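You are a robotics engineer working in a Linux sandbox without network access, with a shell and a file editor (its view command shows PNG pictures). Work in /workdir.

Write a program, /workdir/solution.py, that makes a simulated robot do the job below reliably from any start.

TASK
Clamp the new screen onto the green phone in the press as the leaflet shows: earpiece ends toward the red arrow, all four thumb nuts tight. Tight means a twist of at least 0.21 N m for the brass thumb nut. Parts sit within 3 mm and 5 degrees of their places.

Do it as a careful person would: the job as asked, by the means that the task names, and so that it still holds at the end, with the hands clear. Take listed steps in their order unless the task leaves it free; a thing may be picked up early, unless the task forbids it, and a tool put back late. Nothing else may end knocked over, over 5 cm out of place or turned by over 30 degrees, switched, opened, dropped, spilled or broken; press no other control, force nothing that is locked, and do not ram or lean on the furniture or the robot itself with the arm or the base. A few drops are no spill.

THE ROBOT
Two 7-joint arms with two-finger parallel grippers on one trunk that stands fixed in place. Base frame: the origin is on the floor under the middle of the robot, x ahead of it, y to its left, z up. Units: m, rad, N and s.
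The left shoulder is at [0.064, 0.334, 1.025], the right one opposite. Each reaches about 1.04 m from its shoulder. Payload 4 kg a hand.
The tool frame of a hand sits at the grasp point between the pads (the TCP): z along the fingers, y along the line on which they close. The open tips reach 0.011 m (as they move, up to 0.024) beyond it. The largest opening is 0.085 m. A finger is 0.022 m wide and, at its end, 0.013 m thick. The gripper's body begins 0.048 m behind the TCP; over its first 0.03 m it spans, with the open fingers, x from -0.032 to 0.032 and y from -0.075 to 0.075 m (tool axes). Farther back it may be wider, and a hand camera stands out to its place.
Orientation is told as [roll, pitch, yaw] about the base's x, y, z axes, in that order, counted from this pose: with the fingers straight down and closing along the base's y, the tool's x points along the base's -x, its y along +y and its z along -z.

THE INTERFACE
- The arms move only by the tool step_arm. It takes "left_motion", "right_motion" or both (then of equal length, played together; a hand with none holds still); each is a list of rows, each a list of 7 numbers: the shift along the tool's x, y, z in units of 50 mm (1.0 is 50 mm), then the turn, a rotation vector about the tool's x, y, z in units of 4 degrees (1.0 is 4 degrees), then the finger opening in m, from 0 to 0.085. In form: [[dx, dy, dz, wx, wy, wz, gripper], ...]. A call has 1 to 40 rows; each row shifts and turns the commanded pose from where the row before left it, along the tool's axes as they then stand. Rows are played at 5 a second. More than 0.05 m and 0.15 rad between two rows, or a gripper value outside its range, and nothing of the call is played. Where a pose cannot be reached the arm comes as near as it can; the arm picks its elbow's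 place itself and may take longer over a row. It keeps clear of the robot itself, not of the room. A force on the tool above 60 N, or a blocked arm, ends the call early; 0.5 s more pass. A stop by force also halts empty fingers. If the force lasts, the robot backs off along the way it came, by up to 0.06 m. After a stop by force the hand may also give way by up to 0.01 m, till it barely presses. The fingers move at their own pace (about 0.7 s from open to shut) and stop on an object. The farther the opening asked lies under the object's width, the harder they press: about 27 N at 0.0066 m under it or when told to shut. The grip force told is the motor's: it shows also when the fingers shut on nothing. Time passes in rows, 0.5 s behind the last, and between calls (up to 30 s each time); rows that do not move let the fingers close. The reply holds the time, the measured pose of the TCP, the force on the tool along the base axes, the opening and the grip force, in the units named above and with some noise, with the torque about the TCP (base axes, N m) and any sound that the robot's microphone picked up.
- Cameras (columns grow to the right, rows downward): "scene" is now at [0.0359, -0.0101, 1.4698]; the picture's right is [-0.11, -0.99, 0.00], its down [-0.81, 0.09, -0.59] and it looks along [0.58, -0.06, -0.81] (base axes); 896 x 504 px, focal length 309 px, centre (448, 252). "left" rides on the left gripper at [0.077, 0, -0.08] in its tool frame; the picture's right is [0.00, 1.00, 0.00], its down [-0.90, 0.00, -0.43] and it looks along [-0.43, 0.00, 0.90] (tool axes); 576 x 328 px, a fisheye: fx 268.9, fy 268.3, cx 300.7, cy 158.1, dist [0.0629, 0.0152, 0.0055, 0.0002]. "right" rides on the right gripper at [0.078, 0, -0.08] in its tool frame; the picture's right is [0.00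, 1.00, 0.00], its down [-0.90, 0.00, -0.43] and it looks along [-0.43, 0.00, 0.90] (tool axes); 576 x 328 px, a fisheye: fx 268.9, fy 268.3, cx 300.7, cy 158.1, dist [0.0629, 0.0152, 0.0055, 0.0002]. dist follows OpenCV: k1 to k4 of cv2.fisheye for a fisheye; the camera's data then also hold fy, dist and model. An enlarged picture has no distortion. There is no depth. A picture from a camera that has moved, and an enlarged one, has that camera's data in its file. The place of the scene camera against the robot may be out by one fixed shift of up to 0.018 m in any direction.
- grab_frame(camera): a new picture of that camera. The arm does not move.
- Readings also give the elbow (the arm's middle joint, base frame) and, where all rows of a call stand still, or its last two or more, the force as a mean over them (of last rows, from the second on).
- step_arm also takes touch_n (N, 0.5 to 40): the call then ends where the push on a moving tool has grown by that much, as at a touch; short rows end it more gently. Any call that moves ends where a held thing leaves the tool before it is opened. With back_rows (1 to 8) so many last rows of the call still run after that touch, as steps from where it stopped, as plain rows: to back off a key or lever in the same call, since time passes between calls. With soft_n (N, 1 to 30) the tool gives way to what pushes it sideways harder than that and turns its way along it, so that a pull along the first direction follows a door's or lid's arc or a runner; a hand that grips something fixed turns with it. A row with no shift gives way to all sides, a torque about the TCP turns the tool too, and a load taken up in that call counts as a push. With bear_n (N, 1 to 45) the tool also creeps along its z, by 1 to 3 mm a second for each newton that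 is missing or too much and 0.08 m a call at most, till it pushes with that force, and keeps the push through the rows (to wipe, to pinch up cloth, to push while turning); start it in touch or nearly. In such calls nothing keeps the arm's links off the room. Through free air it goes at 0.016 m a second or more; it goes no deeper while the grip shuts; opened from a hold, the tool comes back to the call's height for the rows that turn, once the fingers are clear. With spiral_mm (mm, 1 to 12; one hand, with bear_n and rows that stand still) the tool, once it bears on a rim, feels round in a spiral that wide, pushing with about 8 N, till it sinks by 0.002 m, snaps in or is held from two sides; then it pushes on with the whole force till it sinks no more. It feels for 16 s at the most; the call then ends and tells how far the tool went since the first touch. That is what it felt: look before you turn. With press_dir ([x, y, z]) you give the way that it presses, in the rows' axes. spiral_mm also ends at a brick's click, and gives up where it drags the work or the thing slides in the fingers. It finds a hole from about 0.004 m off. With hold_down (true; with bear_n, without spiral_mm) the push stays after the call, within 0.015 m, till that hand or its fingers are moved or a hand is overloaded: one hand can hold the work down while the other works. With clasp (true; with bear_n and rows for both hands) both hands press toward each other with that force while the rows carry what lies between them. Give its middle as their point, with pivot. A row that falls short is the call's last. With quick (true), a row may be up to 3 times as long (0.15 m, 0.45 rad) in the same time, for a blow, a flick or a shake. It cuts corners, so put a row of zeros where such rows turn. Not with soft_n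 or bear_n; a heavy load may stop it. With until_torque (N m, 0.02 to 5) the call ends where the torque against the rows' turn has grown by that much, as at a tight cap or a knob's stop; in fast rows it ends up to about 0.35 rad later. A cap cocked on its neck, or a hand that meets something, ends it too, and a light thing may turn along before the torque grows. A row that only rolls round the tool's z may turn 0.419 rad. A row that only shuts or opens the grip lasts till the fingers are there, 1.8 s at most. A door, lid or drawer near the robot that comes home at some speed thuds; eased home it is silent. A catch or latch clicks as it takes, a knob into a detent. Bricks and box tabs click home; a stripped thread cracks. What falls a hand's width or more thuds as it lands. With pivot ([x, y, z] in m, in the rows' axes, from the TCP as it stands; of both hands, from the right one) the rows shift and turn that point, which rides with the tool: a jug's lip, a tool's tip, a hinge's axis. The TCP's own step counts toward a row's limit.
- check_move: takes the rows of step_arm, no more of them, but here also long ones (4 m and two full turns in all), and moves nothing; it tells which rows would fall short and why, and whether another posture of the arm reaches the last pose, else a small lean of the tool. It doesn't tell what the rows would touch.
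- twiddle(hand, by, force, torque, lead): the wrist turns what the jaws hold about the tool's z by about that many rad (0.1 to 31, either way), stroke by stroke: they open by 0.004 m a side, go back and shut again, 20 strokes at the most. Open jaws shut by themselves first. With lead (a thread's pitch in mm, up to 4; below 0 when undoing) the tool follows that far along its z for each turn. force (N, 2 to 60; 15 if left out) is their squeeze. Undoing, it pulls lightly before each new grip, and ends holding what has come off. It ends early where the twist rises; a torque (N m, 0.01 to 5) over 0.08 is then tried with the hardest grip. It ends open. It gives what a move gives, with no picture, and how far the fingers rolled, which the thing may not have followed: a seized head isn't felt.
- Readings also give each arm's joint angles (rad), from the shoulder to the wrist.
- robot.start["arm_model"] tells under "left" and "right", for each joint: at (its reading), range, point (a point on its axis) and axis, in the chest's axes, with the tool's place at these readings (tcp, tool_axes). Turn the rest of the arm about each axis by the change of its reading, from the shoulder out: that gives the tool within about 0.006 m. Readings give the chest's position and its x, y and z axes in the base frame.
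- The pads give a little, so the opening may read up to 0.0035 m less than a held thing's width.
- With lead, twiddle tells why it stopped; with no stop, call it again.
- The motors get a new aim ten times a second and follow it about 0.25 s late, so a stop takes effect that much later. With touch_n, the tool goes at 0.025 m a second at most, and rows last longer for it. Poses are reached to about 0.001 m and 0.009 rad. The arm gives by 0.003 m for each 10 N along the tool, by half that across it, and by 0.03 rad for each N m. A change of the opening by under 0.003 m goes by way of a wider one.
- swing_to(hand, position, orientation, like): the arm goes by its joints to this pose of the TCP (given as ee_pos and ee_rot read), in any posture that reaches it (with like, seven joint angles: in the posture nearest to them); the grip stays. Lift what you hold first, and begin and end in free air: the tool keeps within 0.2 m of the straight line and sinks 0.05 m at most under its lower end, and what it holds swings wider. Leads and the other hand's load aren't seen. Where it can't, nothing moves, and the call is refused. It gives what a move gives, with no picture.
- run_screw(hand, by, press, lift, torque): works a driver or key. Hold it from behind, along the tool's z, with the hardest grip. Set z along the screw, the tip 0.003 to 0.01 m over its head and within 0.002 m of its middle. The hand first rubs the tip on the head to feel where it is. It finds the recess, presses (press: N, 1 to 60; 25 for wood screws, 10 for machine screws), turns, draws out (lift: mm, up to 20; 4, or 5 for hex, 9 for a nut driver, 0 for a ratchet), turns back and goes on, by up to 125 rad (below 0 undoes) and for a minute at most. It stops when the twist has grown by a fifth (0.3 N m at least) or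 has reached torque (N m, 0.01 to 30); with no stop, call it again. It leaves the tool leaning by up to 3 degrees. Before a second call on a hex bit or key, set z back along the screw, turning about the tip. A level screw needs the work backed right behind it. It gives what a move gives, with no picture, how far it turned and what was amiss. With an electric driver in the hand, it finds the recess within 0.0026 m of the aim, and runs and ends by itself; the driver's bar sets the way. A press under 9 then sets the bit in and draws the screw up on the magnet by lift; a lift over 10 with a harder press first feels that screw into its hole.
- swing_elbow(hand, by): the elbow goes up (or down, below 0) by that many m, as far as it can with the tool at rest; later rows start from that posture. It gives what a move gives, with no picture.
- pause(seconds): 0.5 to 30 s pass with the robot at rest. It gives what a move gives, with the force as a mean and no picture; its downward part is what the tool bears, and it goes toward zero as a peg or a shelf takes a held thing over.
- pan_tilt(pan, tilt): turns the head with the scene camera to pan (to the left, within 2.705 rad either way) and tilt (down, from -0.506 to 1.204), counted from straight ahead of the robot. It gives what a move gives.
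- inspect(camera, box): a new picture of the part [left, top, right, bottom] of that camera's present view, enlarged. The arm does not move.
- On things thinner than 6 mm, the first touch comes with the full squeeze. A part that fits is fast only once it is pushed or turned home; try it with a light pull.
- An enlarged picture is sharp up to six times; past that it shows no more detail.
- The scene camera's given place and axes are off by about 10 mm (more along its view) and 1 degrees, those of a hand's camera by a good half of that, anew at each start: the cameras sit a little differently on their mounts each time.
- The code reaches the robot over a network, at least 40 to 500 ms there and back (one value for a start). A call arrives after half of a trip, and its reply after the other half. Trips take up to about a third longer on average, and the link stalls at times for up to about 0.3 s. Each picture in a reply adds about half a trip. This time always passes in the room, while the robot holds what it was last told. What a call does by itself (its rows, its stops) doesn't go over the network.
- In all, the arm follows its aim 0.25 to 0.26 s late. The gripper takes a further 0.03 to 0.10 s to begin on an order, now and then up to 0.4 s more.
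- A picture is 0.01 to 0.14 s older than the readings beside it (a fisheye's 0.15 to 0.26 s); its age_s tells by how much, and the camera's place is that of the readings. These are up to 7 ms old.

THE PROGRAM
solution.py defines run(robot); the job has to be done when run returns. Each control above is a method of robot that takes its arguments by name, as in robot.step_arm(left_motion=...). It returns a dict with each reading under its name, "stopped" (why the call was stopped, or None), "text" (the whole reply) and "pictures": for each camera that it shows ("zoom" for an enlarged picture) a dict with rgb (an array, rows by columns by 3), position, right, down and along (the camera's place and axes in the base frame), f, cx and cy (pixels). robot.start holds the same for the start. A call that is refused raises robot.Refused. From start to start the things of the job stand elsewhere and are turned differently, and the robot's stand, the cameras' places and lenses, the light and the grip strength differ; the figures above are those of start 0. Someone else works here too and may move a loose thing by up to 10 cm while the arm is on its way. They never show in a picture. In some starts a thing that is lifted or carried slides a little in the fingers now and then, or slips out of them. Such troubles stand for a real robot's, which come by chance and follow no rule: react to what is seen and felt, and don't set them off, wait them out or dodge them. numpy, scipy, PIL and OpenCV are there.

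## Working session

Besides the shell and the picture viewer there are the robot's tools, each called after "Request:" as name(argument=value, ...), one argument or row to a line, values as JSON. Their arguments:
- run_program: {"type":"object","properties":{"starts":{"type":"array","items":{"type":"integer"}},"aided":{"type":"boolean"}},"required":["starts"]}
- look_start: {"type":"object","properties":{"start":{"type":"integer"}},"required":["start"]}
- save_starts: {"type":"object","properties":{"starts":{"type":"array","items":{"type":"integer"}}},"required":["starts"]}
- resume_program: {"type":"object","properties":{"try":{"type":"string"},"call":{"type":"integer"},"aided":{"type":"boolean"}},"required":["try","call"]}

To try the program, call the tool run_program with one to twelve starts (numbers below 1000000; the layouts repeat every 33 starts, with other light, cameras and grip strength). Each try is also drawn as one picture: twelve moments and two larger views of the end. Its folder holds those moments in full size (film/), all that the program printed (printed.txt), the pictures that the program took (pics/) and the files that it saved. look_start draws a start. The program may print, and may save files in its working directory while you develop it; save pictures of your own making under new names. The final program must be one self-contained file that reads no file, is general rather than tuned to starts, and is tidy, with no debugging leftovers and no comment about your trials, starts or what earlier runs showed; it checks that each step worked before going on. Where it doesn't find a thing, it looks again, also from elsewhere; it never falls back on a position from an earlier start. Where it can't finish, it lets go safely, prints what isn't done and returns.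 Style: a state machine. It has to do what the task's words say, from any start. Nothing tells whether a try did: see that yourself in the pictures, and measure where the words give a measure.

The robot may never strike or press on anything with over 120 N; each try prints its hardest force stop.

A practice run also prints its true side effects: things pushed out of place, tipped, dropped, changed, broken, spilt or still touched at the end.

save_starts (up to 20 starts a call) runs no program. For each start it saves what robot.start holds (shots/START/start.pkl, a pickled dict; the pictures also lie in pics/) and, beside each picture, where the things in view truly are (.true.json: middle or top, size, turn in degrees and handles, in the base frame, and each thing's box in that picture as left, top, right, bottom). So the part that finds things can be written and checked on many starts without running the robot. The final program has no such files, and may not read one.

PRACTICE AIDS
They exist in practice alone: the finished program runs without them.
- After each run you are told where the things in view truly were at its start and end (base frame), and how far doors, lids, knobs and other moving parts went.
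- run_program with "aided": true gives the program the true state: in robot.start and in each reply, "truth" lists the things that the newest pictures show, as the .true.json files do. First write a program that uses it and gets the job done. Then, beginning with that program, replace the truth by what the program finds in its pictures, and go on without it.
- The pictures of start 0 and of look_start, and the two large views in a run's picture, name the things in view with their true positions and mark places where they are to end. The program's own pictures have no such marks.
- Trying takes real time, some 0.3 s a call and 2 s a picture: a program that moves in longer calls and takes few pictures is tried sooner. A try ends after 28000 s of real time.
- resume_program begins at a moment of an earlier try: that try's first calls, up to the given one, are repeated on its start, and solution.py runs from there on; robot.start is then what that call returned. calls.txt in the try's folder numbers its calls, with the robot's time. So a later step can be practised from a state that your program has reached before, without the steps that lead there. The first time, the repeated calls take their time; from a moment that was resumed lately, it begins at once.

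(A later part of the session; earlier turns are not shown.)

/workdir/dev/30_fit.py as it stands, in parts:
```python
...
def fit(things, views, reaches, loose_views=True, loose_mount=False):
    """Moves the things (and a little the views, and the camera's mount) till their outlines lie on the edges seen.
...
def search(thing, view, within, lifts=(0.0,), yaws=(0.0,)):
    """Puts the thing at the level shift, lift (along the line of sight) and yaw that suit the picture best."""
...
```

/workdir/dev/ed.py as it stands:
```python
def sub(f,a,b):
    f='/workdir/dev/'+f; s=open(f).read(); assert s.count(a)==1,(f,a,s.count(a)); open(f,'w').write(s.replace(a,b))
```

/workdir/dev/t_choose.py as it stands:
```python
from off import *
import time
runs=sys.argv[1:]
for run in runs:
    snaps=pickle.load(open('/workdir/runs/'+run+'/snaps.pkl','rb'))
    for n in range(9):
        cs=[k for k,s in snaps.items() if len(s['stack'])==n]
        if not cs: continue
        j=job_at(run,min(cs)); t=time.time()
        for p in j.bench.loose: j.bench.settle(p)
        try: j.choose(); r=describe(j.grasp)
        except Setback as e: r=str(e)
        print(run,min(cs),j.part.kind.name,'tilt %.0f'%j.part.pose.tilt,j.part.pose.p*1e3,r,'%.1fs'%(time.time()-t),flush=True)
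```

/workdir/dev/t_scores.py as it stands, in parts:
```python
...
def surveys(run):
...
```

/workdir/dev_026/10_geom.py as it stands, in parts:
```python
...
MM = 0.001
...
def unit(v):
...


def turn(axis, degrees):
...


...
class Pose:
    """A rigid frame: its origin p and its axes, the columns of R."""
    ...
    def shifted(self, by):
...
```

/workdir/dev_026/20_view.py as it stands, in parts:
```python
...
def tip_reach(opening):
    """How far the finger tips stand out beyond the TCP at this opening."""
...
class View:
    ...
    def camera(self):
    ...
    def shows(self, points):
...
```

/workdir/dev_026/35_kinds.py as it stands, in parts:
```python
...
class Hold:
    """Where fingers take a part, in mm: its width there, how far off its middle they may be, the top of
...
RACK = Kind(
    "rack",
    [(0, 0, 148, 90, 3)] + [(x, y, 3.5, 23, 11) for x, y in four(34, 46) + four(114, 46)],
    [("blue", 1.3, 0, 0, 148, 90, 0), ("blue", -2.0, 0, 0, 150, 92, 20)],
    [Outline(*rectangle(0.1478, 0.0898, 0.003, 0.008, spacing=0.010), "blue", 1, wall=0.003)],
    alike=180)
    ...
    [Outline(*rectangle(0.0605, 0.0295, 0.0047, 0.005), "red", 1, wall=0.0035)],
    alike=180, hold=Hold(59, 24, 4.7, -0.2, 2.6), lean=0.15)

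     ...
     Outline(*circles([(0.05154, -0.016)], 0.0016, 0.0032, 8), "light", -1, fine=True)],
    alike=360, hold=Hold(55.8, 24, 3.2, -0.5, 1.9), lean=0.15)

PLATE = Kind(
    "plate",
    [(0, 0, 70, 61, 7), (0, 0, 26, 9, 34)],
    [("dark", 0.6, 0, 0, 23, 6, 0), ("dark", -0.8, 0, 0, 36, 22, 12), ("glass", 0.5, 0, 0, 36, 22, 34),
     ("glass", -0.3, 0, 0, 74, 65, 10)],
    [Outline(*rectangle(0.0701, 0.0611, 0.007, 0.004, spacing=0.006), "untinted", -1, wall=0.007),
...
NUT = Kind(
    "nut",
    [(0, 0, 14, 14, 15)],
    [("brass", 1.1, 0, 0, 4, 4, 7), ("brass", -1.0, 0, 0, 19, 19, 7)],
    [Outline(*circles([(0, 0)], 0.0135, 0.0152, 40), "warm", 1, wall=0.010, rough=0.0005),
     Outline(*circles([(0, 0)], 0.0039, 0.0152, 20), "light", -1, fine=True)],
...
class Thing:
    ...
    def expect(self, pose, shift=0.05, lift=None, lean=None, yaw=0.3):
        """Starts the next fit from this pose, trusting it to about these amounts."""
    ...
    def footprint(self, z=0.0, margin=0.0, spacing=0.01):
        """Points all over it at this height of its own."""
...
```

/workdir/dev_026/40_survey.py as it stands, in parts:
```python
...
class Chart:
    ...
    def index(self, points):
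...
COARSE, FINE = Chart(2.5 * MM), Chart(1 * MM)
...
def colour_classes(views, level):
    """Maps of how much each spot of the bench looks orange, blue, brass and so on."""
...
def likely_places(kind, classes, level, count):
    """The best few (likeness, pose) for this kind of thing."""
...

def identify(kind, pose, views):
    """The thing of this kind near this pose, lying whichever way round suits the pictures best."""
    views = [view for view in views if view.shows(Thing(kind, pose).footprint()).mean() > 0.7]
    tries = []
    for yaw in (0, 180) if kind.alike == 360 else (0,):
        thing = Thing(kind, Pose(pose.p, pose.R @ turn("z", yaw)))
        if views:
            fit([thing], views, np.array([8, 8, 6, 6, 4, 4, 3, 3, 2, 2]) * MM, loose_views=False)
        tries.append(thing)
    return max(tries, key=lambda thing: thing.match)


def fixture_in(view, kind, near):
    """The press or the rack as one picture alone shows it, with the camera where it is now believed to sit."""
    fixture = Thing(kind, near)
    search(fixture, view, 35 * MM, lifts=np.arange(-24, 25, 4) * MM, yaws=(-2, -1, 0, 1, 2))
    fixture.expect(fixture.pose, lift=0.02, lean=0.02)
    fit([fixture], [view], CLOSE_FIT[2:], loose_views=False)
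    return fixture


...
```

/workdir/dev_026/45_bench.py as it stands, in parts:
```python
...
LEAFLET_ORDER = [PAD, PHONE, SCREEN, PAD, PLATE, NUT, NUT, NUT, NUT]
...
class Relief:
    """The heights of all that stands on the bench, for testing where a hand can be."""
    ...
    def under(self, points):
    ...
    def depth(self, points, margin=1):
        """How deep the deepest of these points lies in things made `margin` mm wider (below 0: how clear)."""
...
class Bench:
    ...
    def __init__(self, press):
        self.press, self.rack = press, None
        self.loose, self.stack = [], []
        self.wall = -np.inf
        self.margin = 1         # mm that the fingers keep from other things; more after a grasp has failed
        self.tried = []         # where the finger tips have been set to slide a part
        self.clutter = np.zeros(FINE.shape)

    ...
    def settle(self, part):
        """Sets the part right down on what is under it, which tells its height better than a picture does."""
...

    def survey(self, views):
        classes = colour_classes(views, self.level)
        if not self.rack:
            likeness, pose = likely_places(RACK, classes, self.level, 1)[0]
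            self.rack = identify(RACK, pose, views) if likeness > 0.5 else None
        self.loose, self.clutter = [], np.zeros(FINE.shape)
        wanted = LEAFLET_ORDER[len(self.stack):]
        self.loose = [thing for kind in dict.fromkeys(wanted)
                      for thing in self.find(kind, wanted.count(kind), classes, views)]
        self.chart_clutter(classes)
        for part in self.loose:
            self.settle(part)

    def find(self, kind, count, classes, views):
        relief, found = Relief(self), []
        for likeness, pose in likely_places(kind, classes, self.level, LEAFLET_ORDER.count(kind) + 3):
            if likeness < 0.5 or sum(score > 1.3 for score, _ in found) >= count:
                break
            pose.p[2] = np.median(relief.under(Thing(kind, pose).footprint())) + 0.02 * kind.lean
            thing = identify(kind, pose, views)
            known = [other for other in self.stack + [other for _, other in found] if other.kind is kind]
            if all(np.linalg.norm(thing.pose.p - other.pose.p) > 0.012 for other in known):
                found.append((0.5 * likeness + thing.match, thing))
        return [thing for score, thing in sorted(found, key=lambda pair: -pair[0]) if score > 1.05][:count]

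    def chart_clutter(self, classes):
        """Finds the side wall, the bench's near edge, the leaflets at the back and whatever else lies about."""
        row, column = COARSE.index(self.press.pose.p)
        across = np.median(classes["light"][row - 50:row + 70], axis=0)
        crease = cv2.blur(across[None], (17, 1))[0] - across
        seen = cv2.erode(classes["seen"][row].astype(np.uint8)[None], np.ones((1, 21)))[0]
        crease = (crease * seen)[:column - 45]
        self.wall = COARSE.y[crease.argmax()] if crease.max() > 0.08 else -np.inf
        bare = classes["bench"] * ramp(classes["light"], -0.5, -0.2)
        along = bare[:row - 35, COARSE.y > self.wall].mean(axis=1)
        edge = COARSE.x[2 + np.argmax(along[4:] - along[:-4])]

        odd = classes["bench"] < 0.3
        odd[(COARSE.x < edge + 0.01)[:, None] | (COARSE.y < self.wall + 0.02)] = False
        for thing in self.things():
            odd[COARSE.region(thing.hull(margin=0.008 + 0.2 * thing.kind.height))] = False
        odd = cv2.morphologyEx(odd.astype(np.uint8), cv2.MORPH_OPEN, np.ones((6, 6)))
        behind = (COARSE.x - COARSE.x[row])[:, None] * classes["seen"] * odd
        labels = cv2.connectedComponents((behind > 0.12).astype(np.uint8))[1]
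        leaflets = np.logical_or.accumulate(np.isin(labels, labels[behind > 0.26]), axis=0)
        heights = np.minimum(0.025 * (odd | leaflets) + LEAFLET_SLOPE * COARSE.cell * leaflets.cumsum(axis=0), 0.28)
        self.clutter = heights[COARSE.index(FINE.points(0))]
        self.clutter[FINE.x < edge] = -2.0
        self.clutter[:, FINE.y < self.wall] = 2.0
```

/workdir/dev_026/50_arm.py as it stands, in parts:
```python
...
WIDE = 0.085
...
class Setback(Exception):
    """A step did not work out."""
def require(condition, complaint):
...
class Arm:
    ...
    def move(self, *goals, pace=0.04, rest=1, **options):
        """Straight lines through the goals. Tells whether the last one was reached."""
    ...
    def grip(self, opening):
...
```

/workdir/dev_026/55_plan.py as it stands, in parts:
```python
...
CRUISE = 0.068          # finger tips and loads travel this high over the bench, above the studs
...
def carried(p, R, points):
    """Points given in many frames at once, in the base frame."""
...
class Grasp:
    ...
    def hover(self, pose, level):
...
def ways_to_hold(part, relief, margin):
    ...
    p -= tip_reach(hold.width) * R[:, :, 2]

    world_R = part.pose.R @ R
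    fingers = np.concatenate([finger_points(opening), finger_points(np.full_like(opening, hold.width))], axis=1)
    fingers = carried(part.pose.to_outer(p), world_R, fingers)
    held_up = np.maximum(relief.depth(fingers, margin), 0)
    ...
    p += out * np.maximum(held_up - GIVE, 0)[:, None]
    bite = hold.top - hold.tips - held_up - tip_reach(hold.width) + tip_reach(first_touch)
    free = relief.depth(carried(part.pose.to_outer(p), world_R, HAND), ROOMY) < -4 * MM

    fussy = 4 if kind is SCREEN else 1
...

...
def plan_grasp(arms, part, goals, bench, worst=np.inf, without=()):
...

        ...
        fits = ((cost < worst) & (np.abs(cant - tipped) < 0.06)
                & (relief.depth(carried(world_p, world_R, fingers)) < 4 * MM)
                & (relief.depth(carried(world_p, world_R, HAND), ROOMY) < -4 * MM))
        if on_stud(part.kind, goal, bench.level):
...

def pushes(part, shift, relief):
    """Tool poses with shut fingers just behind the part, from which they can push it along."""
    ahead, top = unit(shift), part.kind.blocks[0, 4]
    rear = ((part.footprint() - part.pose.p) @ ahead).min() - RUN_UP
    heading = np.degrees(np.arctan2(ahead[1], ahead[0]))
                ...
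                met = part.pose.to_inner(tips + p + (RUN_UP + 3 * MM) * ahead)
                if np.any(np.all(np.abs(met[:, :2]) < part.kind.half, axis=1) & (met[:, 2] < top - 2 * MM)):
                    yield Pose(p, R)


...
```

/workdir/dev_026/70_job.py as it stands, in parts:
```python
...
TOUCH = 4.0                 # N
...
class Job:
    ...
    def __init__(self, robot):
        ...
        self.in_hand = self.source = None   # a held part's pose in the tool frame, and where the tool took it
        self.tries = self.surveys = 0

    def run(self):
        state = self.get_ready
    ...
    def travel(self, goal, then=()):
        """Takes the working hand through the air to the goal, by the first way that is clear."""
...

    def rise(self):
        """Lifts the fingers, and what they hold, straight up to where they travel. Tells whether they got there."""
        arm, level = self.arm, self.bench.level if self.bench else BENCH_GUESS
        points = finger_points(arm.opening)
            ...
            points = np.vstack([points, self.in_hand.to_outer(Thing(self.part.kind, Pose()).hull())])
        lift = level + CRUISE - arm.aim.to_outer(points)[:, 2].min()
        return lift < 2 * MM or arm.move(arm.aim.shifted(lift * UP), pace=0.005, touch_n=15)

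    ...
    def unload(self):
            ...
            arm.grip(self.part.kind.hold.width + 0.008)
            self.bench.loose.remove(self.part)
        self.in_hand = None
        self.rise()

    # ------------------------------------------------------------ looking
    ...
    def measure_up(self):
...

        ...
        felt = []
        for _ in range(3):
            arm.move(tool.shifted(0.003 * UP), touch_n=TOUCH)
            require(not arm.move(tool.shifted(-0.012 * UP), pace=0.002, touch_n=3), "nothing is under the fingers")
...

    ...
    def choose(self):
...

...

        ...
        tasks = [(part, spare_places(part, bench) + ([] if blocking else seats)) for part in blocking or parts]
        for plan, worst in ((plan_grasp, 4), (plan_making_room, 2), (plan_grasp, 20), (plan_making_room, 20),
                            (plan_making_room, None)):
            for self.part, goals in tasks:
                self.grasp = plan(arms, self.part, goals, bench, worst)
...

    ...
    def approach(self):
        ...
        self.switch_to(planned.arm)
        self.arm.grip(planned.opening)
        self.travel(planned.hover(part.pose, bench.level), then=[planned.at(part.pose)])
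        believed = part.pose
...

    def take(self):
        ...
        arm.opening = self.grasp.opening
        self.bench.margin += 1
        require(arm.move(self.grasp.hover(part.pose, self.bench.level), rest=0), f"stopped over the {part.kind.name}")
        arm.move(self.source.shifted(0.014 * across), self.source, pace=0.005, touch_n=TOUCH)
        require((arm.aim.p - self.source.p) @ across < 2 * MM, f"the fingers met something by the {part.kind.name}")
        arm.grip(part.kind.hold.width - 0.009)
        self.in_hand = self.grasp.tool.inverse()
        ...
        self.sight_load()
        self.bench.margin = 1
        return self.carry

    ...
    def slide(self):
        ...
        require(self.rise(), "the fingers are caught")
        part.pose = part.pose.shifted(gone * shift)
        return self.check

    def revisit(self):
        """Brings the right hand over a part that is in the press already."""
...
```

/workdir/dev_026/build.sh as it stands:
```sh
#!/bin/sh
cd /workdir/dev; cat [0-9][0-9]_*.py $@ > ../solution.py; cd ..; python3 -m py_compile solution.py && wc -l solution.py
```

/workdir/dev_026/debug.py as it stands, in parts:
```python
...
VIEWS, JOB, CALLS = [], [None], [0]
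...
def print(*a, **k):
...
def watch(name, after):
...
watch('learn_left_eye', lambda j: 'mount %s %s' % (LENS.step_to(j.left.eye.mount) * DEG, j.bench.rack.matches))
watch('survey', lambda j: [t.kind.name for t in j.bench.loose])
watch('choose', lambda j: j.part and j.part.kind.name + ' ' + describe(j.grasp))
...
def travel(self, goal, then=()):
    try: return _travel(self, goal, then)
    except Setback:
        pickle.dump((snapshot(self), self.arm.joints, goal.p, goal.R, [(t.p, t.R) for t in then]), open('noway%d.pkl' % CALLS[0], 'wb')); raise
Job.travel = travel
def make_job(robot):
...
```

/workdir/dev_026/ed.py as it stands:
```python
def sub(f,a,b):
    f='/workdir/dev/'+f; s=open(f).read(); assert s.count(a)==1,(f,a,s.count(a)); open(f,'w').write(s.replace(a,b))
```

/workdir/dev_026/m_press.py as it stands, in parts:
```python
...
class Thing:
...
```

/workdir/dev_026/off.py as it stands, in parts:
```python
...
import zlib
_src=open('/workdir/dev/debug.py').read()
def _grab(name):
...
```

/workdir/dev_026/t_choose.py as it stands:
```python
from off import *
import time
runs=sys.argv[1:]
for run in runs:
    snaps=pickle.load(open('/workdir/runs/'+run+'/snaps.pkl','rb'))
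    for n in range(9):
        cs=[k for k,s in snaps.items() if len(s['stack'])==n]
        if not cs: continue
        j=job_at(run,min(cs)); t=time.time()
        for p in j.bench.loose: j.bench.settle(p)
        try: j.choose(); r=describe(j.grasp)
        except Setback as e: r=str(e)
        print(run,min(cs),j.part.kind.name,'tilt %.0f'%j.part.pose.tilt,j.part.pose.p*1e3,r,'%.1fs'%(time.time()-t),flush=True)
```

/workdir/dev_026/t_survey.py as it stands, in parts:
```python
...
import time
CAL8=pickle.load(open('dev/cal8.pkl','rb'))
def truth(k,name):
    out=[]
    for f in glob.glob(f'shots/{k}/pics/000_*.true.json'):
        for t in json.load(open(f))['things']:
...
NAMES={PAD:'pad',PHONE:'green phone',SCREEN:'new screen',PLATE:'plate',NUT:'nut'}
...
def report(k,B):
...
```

```bash
cd /workdir/dev; python3 - <<'E'
from ed import sub
s=open('40_survey.py').read()
i=s.index('def identify('); j=s.index('def fixture_in(')
s=s[:i]+'''def identify(kind, pose, views, covers=(), lift=None):
    """The thing of this kind near this pose, lying whichever way round suits the pictures best."""
    views = [view for view in views if view.shows(Thing(kind, pose).footprint()).mean() > 0.7]
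    tries = []
    for yaw in (0, 180) if kind.alike == 360 else (0,):
        thing = Thing(kind, pose)
        thing.expect(Pose(pose.p, pose.R @ turn("z", yaw)), lift=lift)
        thing.covers = [cover for cover in covers if cover.pose.p[2] > pose.p[2]]
        if views:
            fit([thing], views, np.array([8, 8, 6, 6, 4, 4, 3, 3, 2, 2]) * MM, loose_views=False)
        thing.covers = []
        tries.append(thing)
    return max(tries, key=lambda thing: thing.match)


def rummage(kind, near, views):
    """The thing of this kind round this point on the bench, even if it has fallen on others and lies high or askew."""
    view = min(views, key=lambda view: np.linalg.norm(view.camera.p - near))
    leads = []
    for yaw in np.arange(0, min(max(kind.alike, 1), 180), 7.5):
        for tilt in (0, -20, 20) if kind.alike else (0,):
            lead = Thing(kind, Pose(near, turn("z", yaw) @ turn("y", tilt)))
            leads.append((search(lead, view, 0.02 + kind.half[0], lifts=(0.005, 0.022, 0.04)), lead.pose))
    leads.sort(key=lambda lead: -lead[0])
    return max((identify(kind, pose, views, lift=0.02) for _, pose in leads[:4]), key=lambda thing: thing.match)


'''+s[j:]
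open('40_survey.py','w').write(s)
s=open('45_bench.py').read()
i=s.index('    def survey('); j=s.index('    def chart_clutter(')
s=s[:i]+'''    def survey(self, views):
        classes = colour_classes(views, self.level)
        if not self.rack:
            likeness, pose = likely_places(RACK, classes, self.level, 1)[0]
            self.rack = identify(RACK, pose, views) if likeness > 0.5 else None
        earlier = self.lost + self.loose
        self.loose, self.lost, self.clutter = [], [], np.zeros(FINE.shape)
        wanted = LEAFLET_ORDER[len(self.stack):]
        for kind in dict.fromkeys(wanted):
            traces = [thing for thing in earlier if thing.kind is kind]
            if not self.find(kind, wanted.count(kind), [trace.pose for trace in traces], classes, views):
                self.lost += [trace for trace in traces if self.is_new(trace)]
        self.chart_clutter(classes)
        for part in self.loose:
            self.settle(part)

    def is_new(self, thing):
        return all(np.linalg.norm((thing.pose.p - other.pose.p) * (1, 1, thing.kind.slab)) > 0.012
                   for other in self.stack + self.loose if other.kind is thing.kind)

    def find(self, kind, count, traces, classes, views):
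        """Looks for so many more loose parts, where some were before and where the colours suit. Tells if it did."""
        relief = Relief(self)
        likely = likely_places(kind, classes, self.level, 3 * LEAFLET_ORDER.count(kind))
        leads = traces + [Pose([*pose.p[:2], np.median(relief.under(Thing(kind, pose).footprint())) + 0.02 * kind.lean],
                               pose.R) for likeness, pose in likely if likeness > 0.5]
        for thorough in (False, True):
            for lead in leads:
                if count and self.is_new(Thing(kind, lead)):
                    thing = (rummage(kind, [*lead.p[:2], self.level], views) if thorough
                             else identify(kind, lead, views, self.loose))
                    if thing.match > 0.68 and self.is_new(thing):
                        self.loose.append(thing)
                        count -= 1
        return count == 0

'''+s[j:]
open('45_bench.py','w').write(s)
sub('45_bench.py','''        self.loose, self.stack = [], []
''','''        self.loose, self.stack = [], []
        self.lost = []          # loose parts that are no longer where they were last known to be
''')
E
cat > t_find.py <<'E'
from t_scores import *
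keep=len(sys.argv)>1 and sys.argv[1]=='-k'
for a in sys.argv[1+keep:]:
    run,*cs=a.split(':'); prev=[]
    for c,j,V in surveys(run):
        if cs and str(c) not in cs[0].split(','): continue
        b=j.bench; t0=time.time(); b.loose=prev if keep else []
        b.survey(V); prev=b.loose+b.lost
        want=LEAFLET_ORDER[len(b.stack):]
        print(run,c,'OK ' if len(b.loose)==len(want) else 'MISSING',' '.join('%s %d %s t%d'%(t.kind.name[:3],t.match*100,(t.pose.p*1e3).round().astype(int),t.pose.tilt) if t.kind is not NUT and (t.kind is want[0] or t.kind is PLATE) else t.kind.name[0] for t in b.loose),'%.1fs'%(time.time()-t0),flush=True)
E
python3 t_find.py 026_start0 > /tmp/a.txt 2>&1 & python3 t_find.py 026_start18 022_start10 > /tmp/b.txt 2>&1; wait; cat /tmp/a.txt /tmp/b.txt | cut -c1-200
```

```text
026_start0 11 OK  pad 99 [515  48 753] t2 pad 100 [701  96 749] t16 p s pla 92 [ 604 -387  741] t0 n n n n 14.5s
026_start0 63 OK  pho 99 [480 -96 769] t24 s p pla 89 [ 604 -386  741] t0 n n n n 13.8s
026_start0 70 OK  pho 99 [479 -96 769] t25 s p pla 96 [ 603 -386  741] t0 n n n n 15.9s
026_start0 77 OK  pho 97 [480 -96 769] t24 s p pla 98 [ 605 -386  741] t0 n n n n 12.2s
026_start0 84 OK  pho 88 [479 -96 766] t24 s p pla 100 [ 604 -386  741] t0 n n n n 13.6s
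026_start0 123 OK  scr 90 [ 703 -174  741] t1 p pla 94 [ 603 -386  741] t0 n n n n 8.0s
026_start0 152 OK  scr 99 [ 595 -184  779] t12 p pla 94 [ 604 -387  741] t0 n n n n 8.7s
026_start0 167 OK  scr 95 [ 598 -180  780] t12 p pla 98 [ 604 -386  741] t0 n n n n 12.9s
026_start0 174 OK  scr 96 [ 598 -180  780] t11 p pla 99 [ 605 -387  741] t0 n n n n 12.1s
026_start0 189 OK  scr 94 [ 604 -178  770] t4 p pla 96 [ 604 -386  741] t0 n n n n 8.4s
026_start0 204 OK  scr 98 [ 605 -173  770] t3 p pla 88 [ 604 -387  741] t0 n n n n 10.2s
026_start0 219 OK  scr 99 [ 607 -171  771] t3 p pla 99 [ 604 -386  741] t0 n n n n 8.9s
026_start0 234 OK  scr 95 [ 607 -174  771] t3 p pla 99 [ 605 -387  741] t0 n n n n 12.7s
026_start0 241 OK  scr 96 [ 607 -174  770] t3 p pla 89 [ 604 -386  741] t0 n n n n 8.1s
026_start0 256 OK  scr 98 [ 607 -172  770] t3 p pla 96 [ 604 -386  741] t0 n n n n 7.0s
026_start0 271 OK  scr 99 [ 610 -178  771] t4 p pla 95 [ 604 -386  741] t0 n n n n 6.9s
026_start18 11 OK  pad 100 [790 -34 743] t5 pad 100 [ 560 -107  743] t0 p s pla 90 [ 746 -477  740] t0 n n n n 14.7s
026_start18 43 OK  pad 100 [791 -34 743] t5 pad 100 [ 561 -104  743] t0 p s pla 100 [ 746 -479  740] t0 n n n n 11.5s
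026_start18 109 OK  scr 99 [ 560 -124  751] t0 p pla 93 [ 747 -478  740] t0 n n n n 7.9s
026_start18 126 OK  scr 98 [ 632 -237  766] t0 p pla 99 [ 747 -478  740] t0 n n n n 11.5s
026_start18 133 OK  scr 100 [ 632 -238  766] t0 p pla 95 [ 747 -478  740] t0 n n n n 10.8s
026_start18 140 OK  scr 98 [ 631 -238  766] t0 p pla 98 [ 747 -479  740] t0 n n n n 10.6s
026_start18 147 OK  scr 98 [ 632 -237  766] t0 p pla 97 [ 748 -479  740] t0 n n n n 12.8s
026_start18 154 OK  scr 98 [ 631 -237  766] t0 p pla 99 [ 747 -478  740] t0 n n n n 12.0s
026_start18 161 OK  scr 100 [ 631 -237  766] t0 p pla 90 [ 747 -478  740] t0 n n n n 11.4s
026_start18 168 OK  scr 98 [ 631 -237  766] t0 p pla 95 [ 748 -478  740] t0 n n n n 11.3s
026_start18 175 OK  scr 98 [ 631 -237  766] t0 p pla 96 [ 748 -478  740] t0 n n n n 10.7s
026_start18 182 OK  scr 98 [ 631 -237  766] t0 p pla 99 [ 747 -478  740] t0 n n n n 12.1s
026_start18 189 OK  scr 99 [ 631 -237  766] t0 p pla 90 [ 748 -478  740] t0 n n n n 12.0s
022_start10 11 OK  pad 90 [776 120 744] t4 pad 69 [466  88 744] t1 p s pla 96 [ 661 -369  741] t0 n n n n 10.0s
022_start10 78 OK  pho 96 [ 581 -163  770] t8 s p pla 97 [ 661 -368  741] t0 n n n n 10.1s
022_start10 111 OK  scr 88 [ 720 -128  747] t6 p pla 91 [ 661 -368  741] t0 n n n n 6.8s
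022_start10 126 OK  scr 91 [ 728 -117  743] t1 p pla 97 [ 661 -369  741] t0 n n n n 6.6s
```

```bash
cd /workdir/dev; python3 - <<'E'
from ed import sub
sub('35_kinds.py','Hold(59, 24, 4.7, -0.2, 2.6)','Hold(59, 24, 4.7, -1.5, 2.6)')
sub('35_kinds.py','Hold(55.8, 24, 3.2, -0.5, 1.9)','Hold(55.8, 24, 3.2, -2.0, 1.9)')
sub('55_plan.py','''    bite = hold.top - hold.tips - held_up - tip_reach(hold.width) + tip_reach(first_touch)
''','''    bite = (hold.top - hold.tips - held_up - tip_reach(hold.width) + tip_reach(first_touch)
            - 0.003 * np.abs(R[:, 2, 0]))
''')
sub('55_plan.py','''                & (relief.depth(carried(world_p, world_R, fingers)) < 4 * MM)
''','''                & (relief.depth(carried(world_p, world_R, fingers)) < 4.5 * MM)
''')
sub('55_plan.py','''def pushes(part, shift, relief):
    """Tool poses with shut fingers just behind the part, from which they can push it along."""
    ahead, top = unit(shift), part.kind.blocks[0, 4]
''','''def pushes(part, shift, relief):
    """Tool poses with shut fingers just behind the part, from which they can push it along; the surest first."""
    ahead, top, found = unit(shift), part.kind.blocks[0, 4], []
''')
sub('55_plan.py','''                if np.any(np.all(np.abs(met[:, :2]) < part.kind.half, axis=1) & (met[:, 2] < top - 2 * MM)):
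                    yield Pose(p, R)
''','''                bite = np.max((top - met[:, 2]) * np.all(np.abs(met[:, :2]) < part.kind.half, axis=1))
                if bite > 2 * MM:
                    found.append((min(round(bite / MM), 4), Pose(p, R)))
    return [tool for _, tool in sorted(found, key=lambda pair: -pair[0])]
''')
sub('45_bench.py','''more after a grasp has failed''','''more once they have met one''')
sub('70_job.py','''        self.tries = self.surveys = 0

''','''        self.tries = self.surveys = self.misses = 0

''')
sub('70_job.py','''    def rise(self):
        """Lifts the fingers, and what they hold, straight up to where they travel. Tells whether they got there."""
''','''    def rise(self, height=CRUISE):
        """Lifts the fingers, and what they hold, straight up to where they travel. Tells whether they got there."""
''')
sub('70_job.py','''        lift = level + CRUISE - arm''','''        lift = level + height - arm''')
sub('70_job.py','''            self.bench.loose.remove(self.part)
        self.in_hand = None
        self.rise()
''','''            self.part.pose = arm.aim @ self.in_hand
            self.bench.loose.remove(self.part)
            self.bench.lost.append(self.part)
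        self.in_hand = None
        self.rise(CRUISE + PLATE.height)
''')
sub('70_job.py','''        for _ in range(3):
            arm.move(tool''','''        for _ in range(6):
            arm.move(tool''')
sub('70_job.py','''        for plan, worst in ((plan_grasp, 4), (plan_making_room, 2), (plan_grasp, 20), (plan_making_room, 20),
                            (plan_making_room, None)):
''','''        plans = [(plan_grasp, 4), (plan_making_room, 2), (plan_grasp, 20), (plan_making_room, 20), (plan_making_room, None)]
        for plan, worst in plans[self.misses > 1:]:
''')
sub('70_job.py','''        self.arm.grip(planned.opening)
''','''        self.arm.grip(planned.opening if planned.manner == "carry" else WIDE)
''')
sub('70_job.py','''        self.bench.margin += 1
        require(arm.move(self.grasp.hover(part.pose, self.bench.level), rest=0), f"stopped over the {part.kind.name}")
        arm.move(self.source.shifted(0.014 * across), self.source, pace=0.005, touch_n=TOUCH)
        require((arm.aim.p - self.source.p) @ across < 2 * MM, f"the fingers met something by the {part.kind.name}")
        arm.grip''','''        self.misses += 1
        require(arm.move(self.grasp.hover(part.pose, self.bench.level), rest=0), f"stopped over the {part.kind.name}")
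        arm.move(self.source.shifted(0.014 * across), self.source, pace=0.005, touch_n=TOUCH)
        if (arm.aim.p - self.source.p) @ across > 2.5 * MM:
            self.bench.margin += 1
            raise Setback(f"the fingers met something by the {part.kind.name}")
        arm.grip''')
sub('70_job.py','''        self.bench.margin = 1
        return self.carry''','''        self.misses, self.bench.margin = 0, 1
        return self.carry''')
sub('70_job.py','''        part.pose = part.pose.shifted(gone * shift)
        return self.check
''','''        part.pose = part.pose.shifted(gone * shift)
        self.misses, self.bench.margin = 0, 1
        return self.check if np.linalg.norm(shift) < 0.01 else self.survey
''')
E
cat > t_first.py <<'E'
from t_scores import *
from t_survey import truth,NAMES
E
sed -i "s#CAL8=pickle.load(open('dev/cal8.pkl','rb'))#CAL8=pickle.load(open('/workdir/dev/cal8.pkl','rb'))#; s#f'shots/#f'/workdir/shots/#" t_survey.py
cat > t_first.py <<'E'
from t_scores import *
from t_survey import report
for run in sys.argv[1:]:
    c,j,V=next(surveys(run)); b=j.bench; b.loose=[]; b.survey(V); k=int(run.split('start')[1])
    try: r=report(k,b)
    except Exception as e: r=' '.join('%s %d'%(t.kind.name,t.match*100) for t in b.loose)
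    print(run,len(b.loose),r.replace('screen','s').replace('phone','ph').replace('plate','pl').replace('nut','n').replace('1.00','1').replace('0.','.'),flush=True)
E
ls ../shots; python3 t_first.py 021_start13 021_start2 022_start1 022_start10 022_start3 022_start5 022_start7 > /tmp/a.txt 2>&1 & python3 t_first.py 020_start4 026_start6 026_start8 026_start9 026_start11 026_start15 026_start16 > /tmp/b.txt 2>&1; wait; cat /tmp/a.txt /tmp/b.txt | sed 's/n\[\([^ ]*\) \([^ ]*\)[^]]*\]/n\1\2/g' | cut -c1-260
```

```text
0
1
10
11
12
13
14
15
16
17
18
19
2
3
4
5
6
7
8
9
021_start13 9  pad[1 e.3 z.9 t3/2 y0] pad[1 e.8 z-.2 t10/10 y1] ph[1 e.1 z.3 t0/1 y0] s[1 e.6 z.2 t11/11 y-1] pl[.98 e.4 z-.0 t0/0 y0] n.91e.5 n.88e.4 n.95e1.0 n.93e.5
021_start2 9  pad[1 e.8 z1.0 t6/6 y-0] pad[1 e.5 z.2 t9/8 y-0] ph[1 e.4 z.2 t14/14 y-1] s[1 e.4 z.7 t0/0 y0] pl[.98 e.4 z.2 t0/0 y0] n.86e.5 n.85e.2 n.91e.7 n.91e.7
022_start1 9  pad[.97 e.2 z1.6 t3/1 y0] pad[1 e.8 z.6 t1/0 y-0] ph[1 e.5 z-.5 t9/9 y0] s[1 e.5 z.3 t2/2 y-0] pl[.98 e.4 z.1 t0/0 y-1] n.94e.4 n.98e.7 n.96e1.1 n.91e.4
022_start10 9  pad[.90 e1.8 z2.8 t5/2 y1] pad[.69 e1.7 z-4.1 t2/18 y-0] ph[.99 e.5 z1.3 t1/1 y0] s[.99 e.9 z1.5 t6/6 y-1] pl[.96 e.7 z.7 t0/0 y-0] n.87e.5 n.85e.5 n.90e.1 n.93e.2
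022_start3 9  pad[1 e.5 z.0 t5/6 y-0] pad[1 e1.0 z-.3 t9/8 y0] ph[1 e.4 z.7 t0/0 y0] s[1 e1.1 z.4 t6/6 y0] pl[.91 e.1 z.3 t0/0 y1] n.98e.8 n.96e.8 n.85e.6 n.98e1.2
022_start5 9  pad[1 e1.2 z1.3 t3/2 y0] pad[1 e.6 z-.1 t3/2 y0] ph[1 e.1 z-.8 t1/1 y-0] s[.99 e.7 z-1.1 t1/1 y0] pl[.86 e1.1 z-.3 t0/0 y0] n.87e.4 n.89e.1 n1e.2 n.89e.5
022_start7 9  pad[1 e1.2 z.7 t3/2 y0] pad[1 e.2 z-.2 t7/7 y-0] ph[.98 e.2 z-.7 t1/1 y0] s[1 e.7 z.4 t7/7 y-1] pl[.96 e.4 z-.1 t0/0 y-0] n.89e.5 n.92e.4 n.88e.6 n.86e.1
Traceback (most recent call last):
  File "/workdir/dev/t_first.py", line 4, in <module>
    c,j,V=next(surveys(run)); b=j.bench; b.loose=[]; b.survey(V); k=int(run.split('start')[1])
          ~~~~^^^^^^^^^^^^^^
  File "/workdir/dev/t_scores.py", line 5, in surveys
    log=open('/workdir/runs/'+run+'/log.txt').read()
        ~~~~^^^^^^^^^^^^^^^^^^^^^^^^^^^^^^^^^
FileNotFoundError: [Errno 2] No such file or directory: '/workdir/runs/020_start4/log.txt'
```

```bash
cd /workdir/dev; python3 - <<'E'
s=open('40_survey.py').read()
i=s.index('def identify('); j=s.index('def rummage(')
s=s[:i]+'''def identify(kind, pose, views, covers=(), lift=None):
    """The thing of this kind near this pose, lying whichever way round and on whichever edge suits the pictures best."""
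    views = [view for view in views if view.shows(Thing(kind, pose).footprint()).mean() > 0.7]
    best = Thing(kind, pose)
    for cant in (0, 15, -15) if kind.slab else (0,):
        if not views or best.match > 0.85 or cant and best.match < 0.45:
            break
        for yaw in (0, 180) if kind.alike == 360 else (0,):
            thing = Thing(kind, pose)
            thing.expect(Pose(pose.p, pose.R @ turn("x", cant) @ turn("z", yaw)), lift=lift)
            thing.covers = [cover for cover in covers if cover.pose.p[2] > pose.p[2]]
            fit([thing], views, np.array([8, 8, 6, 6, 4, 4, 3, 3, 2, 2]) * MM, loose_views=False)
            thing.covers = []
            best = max(best, thing, key=lambda thing: thing.match)
    return best


'''+s[j:]
open('40_survey.py','w').write(s)
E
python3 t_first.py 022_start10 026_start0 026_start18 026_start6 > /tmp/a.txt 2>&1 & python3 t_first.py  026_start8 026_start9 026_start11 026_start15 026_start16 > /tmp/b.txt 2>&1; wait; cat /tmp/a.txt /tmp/b.txt | sed 's/n\[\([^ ]*\) \([^ ]*\)[^]]*\]/n\1\2/g' | cut -c1-260;  python3 t_choose.py 026_start6 026_start11 026_start18 026_start8 2>&1 | cut -c1-200
```

```text
022_start10 9  pad[.90 e1.8 z2.8 t5/2 y1] pad[.96 e1.7 z1.3 t17/18 y-0] ph[.99 e.5 z1.3 t1/1 y0] s[.99 e.9 z1.5 t6/6 y-1] pl[.96 e.7 z.7 t0/0 y-0] n.87e.5 n.85e.5 n.90e.1 n.93e.2
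026_start0 9  pad[1 e.6 z2.3 t2/0 y0] pad[1 e.5 z1.5 t17/16 y-0] ph[.99 e.1 z.4 t9/10 y-1] s[.96 e1.4 z.8 t14/14 y-0] pl[.92 e.9 z.7 t0/0 y-0] n.88e.7 n.95e1.3 n.90e1.3 n.96e.7
026_start18 9  pad[1 e.6 z.7 t5/5 y-0] pad[1 e.5 z.8 t1/0 y-0] ph[1 e.5 z.5 t0/0 y-0] s[1 e1.0 z.2 t14/14 y-1] pl[.90 e.9 z.2 t0/0 y-0] n.89e.1 n.92e.7 n.84e1.1 n.94e.6
026_start6 9  pad[1 e1.0 z.9 t12/11 y0] pad[1 e.3 z1.4 t1/0 y-0] ph[.97 e.7 z.9 t0/0 y0] s[1 e1.3 z.8 t10/10 y-0] pl[.97 e1.1 z.6 t0/0 y-0] n1e1.0 n.93e.5 n.88e.2 n.90e.8
026_start8 9  pad[1 e.4 z.5 t14/15 y0] pad[1 e1.3 z.5 t12/13 y0] ph[1 e.6 z-.5 t7/7 y-0] s[1 e.3 z.5 t13/13 y-1] pl[.94 e1.0 z-.2 t0/0 y0] n1e.6 n.98e.6 n.98e1.1 n.93e.2
026_start9 9  pad[1 e.8 z.4 t2/2 y1] pad[1 e1.0 z1.6 t6/9 y0] ph[1 e.1 z-.2 t9/10 y1] s[1 e.5 z.3 t8/8 y-1] pl[.71 e1.1 z.3 t1/0 y0] n.98e.8 n.78e.0 n.92e1.0 n.78e.4
026_start11 9  pad[1 e.6 z.7 t6/6 y-0] pad[1 e.8 z-.2 t12/13 y-0] ph[1 e.9 z1.2 t1/0 y0] s[1 e.9 z.6 t19/19 y0] pl[.96 e1.1 z.7 t1/0 y0] n.93e.7 n.95e.4 n.93e.7 n.89e.8
026_start15 9  pad[1 e.3 z-1.0 t7/7 y1] pad[1 e.6 z-.2 t1/0 y0] ph[1 e.5 z-1.0 t13/14 y0] s[1 e.7 z-.7 t11/11 y-1] pl[.89 e.7 z-.3 t0/0 y0] n.91e.2 n.98e.9 n.79e.7 n.87e.6
026_start16 9  pad[1 e.5 z.5 t9/9 y-0] pad[1 e.6 z1.2 t5/6 y0] ph[1 e.8 z.9 t10/10 y-1] s[.98 e1.1 z1.6 t9/9 y1] pl[.91 e.8 z1.0 t0/0 y-0] n.88e.5 n.99e1.5 n.90e.9 n.92e.2
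026_start6 27 pad tilt 1 [ 567.68 -188.92  752.82] carry r c0.4 y-0 p0 r0.0 x-16,0 z-0.9 o66 goal [ 579.72 -214.98  752.23] 2.6s
026_start6 46 phone tilt 0 [ 492.44 -380.71  740.45] carry r c0.0 y180 p0 r0.0 x0,0 z1.5 o66 goal [ 579.72 -214.98  757.23] 2.3s
026_start6 65 screen tilt 10 [ 732.37 -123.    746.14] carry r c8.7 y180 p18 r-10.0 x16,1 z-3.1 o63 goal [510.79 -80.93 751.34] 10.8s
026_start6 132 pad tilt 12 [601.08  84.71 746.43] carry r c5.4 y-0 p0 r-9.0 x0,-1 z-4.6 o66 goal [510.79 -80.93 751.34] 1.9s
026_start6 164 plate tilt 0 [ 691.95 -401.92  740.55] carry r c0.1 y180 p0 r0.0 x0,0 z11.2 o30 goal [ 579.72 -214.98  772.43] 1.3s
026_start11 27 pad tilt 5 [454.22  10.4  748.41] carry r c0.1 y-0 p0 r0.0 x0,0 z-0.7 o66 goal [ 530.54 -165.11  751.84] 2.9s
026_start11 44 phone tilt 1 [579.2  164.56 740.55] carry r c0.3 y-0 p6 r0.0 x0,0 z2.6 o66 goal [ 530.54 -165.11  756.84] 2.5s
026_start11 64 screen tilt 19 [565.01 -58.37 749.12] push r c0.0 y0 p0 r-18.9 x-73,1 z2.2 o4 goal [580.01 -58.28 749.12] 17.0s
026_start11 158 pad tilt 12 [640.05  31.78 749.07] carry r c2.5 y-0 p0 r3.0 x-8,0 z-0.8 o66 goal [ 530.54 -165.11  767.04] 2.1s
026_start11 175 plate tilt 1 [ 485.02 -334.98  740.66] carry r c0.1 y180 p0 r0.0 x0,0 z11.2 o30 goal [ 530.54 -165.11  772.04] 1.4s
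026_start18 27 pad tilt 0 [ 559.81 -107.13  743.17] carry r c0.4 y180 p0 r0.0 x16,0 z-1.2 o66 goal [ 629.69 -265.08  751.75] 2.5s
026_start18 62 phone tilt 0 [ 498.47 -257.82  739.85] drag r c0.0 y-0 p0 r0.0 x0,-0 z9.3 o4 goal [ 487.37 -247.74  739.85] 3.4s
026_start18 87 screen tilt 14 [ 747.2  -198.89  749.49] carry r c5.4 y-0 p0 r-13.0 x16,-2 z-8.3 o63 goal [ 560.64 -131.09  750.63] 2.2s
026_start8 27 pad tilt 12 [484.04 101.94 747.08] carry r c1.1 y180 p0 r-3.0 x-8,0 z-1.6 o66 goal [ 580.39 -165.    751.77] 2.7s
026_start8 44 phone tilt 7 [714.37 -97.65 747.  ] carry r c0.2 y180 p6 r0.0 x-8,0 z2.6 o66 goal [ 580.39 -165.    756.77] 2.2s
026_start8 65 screen tilt 13 [699.85  -6.34 750.9 ] carry r c1.1 y180 p-6 r3.0 x16,-0 z-1.8 o63 goal [ 580.16 -164.48  763.77] 2.0s
026_start8 82 pad tilt 14 [687.2  105.15 748.05] carry l c2.3 y180 p0 r3.0 x-8,-0 z-1.6 o66 goal [ 580.39 -165.    766.97] 1.9s
026_start8 111 plate tilt 0 [ 670.95 -333.    740.09] carry r c0.0 y-0 p0 r0.0 x0,0 z11.2 o30 goal [ 580.39 -165.    771.97] 1.3s
```

```bash
cd /workdir/dev; sed -i 's/thing.match > 0.68 and/thing.match > kind.sure and/' 45_bench.py; python3 - <<'E'
from ed import sub
sub('debug.py',"    except Setback:\n        pickle","    except Setback as e:\n        if 'clear way' in str(e): pickle")
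sub('debug.py',"(t.p, t.R) for t in then]), open('noway%d.pkl' % CALLS[0], 'wb')); raise","(t.p, t.R) for t in then]), open('noway%d.pkl' % CALLS[0], 'wb'))\n        raise")
sub('debug.py',"watch('survey', lambda j: [t.kind.name for t in j.bench.loose])","watch('survey', lambda j: ' '.join(t.kind.name[:3] for t in j.bench.loose) + ' LOST ' * bool(j.bench.lost) + ' '.join(t.kind.name[:3] for t in j.bench.lost))")
E
./build.sh debug.py
```

```text
1864 solution.py
```

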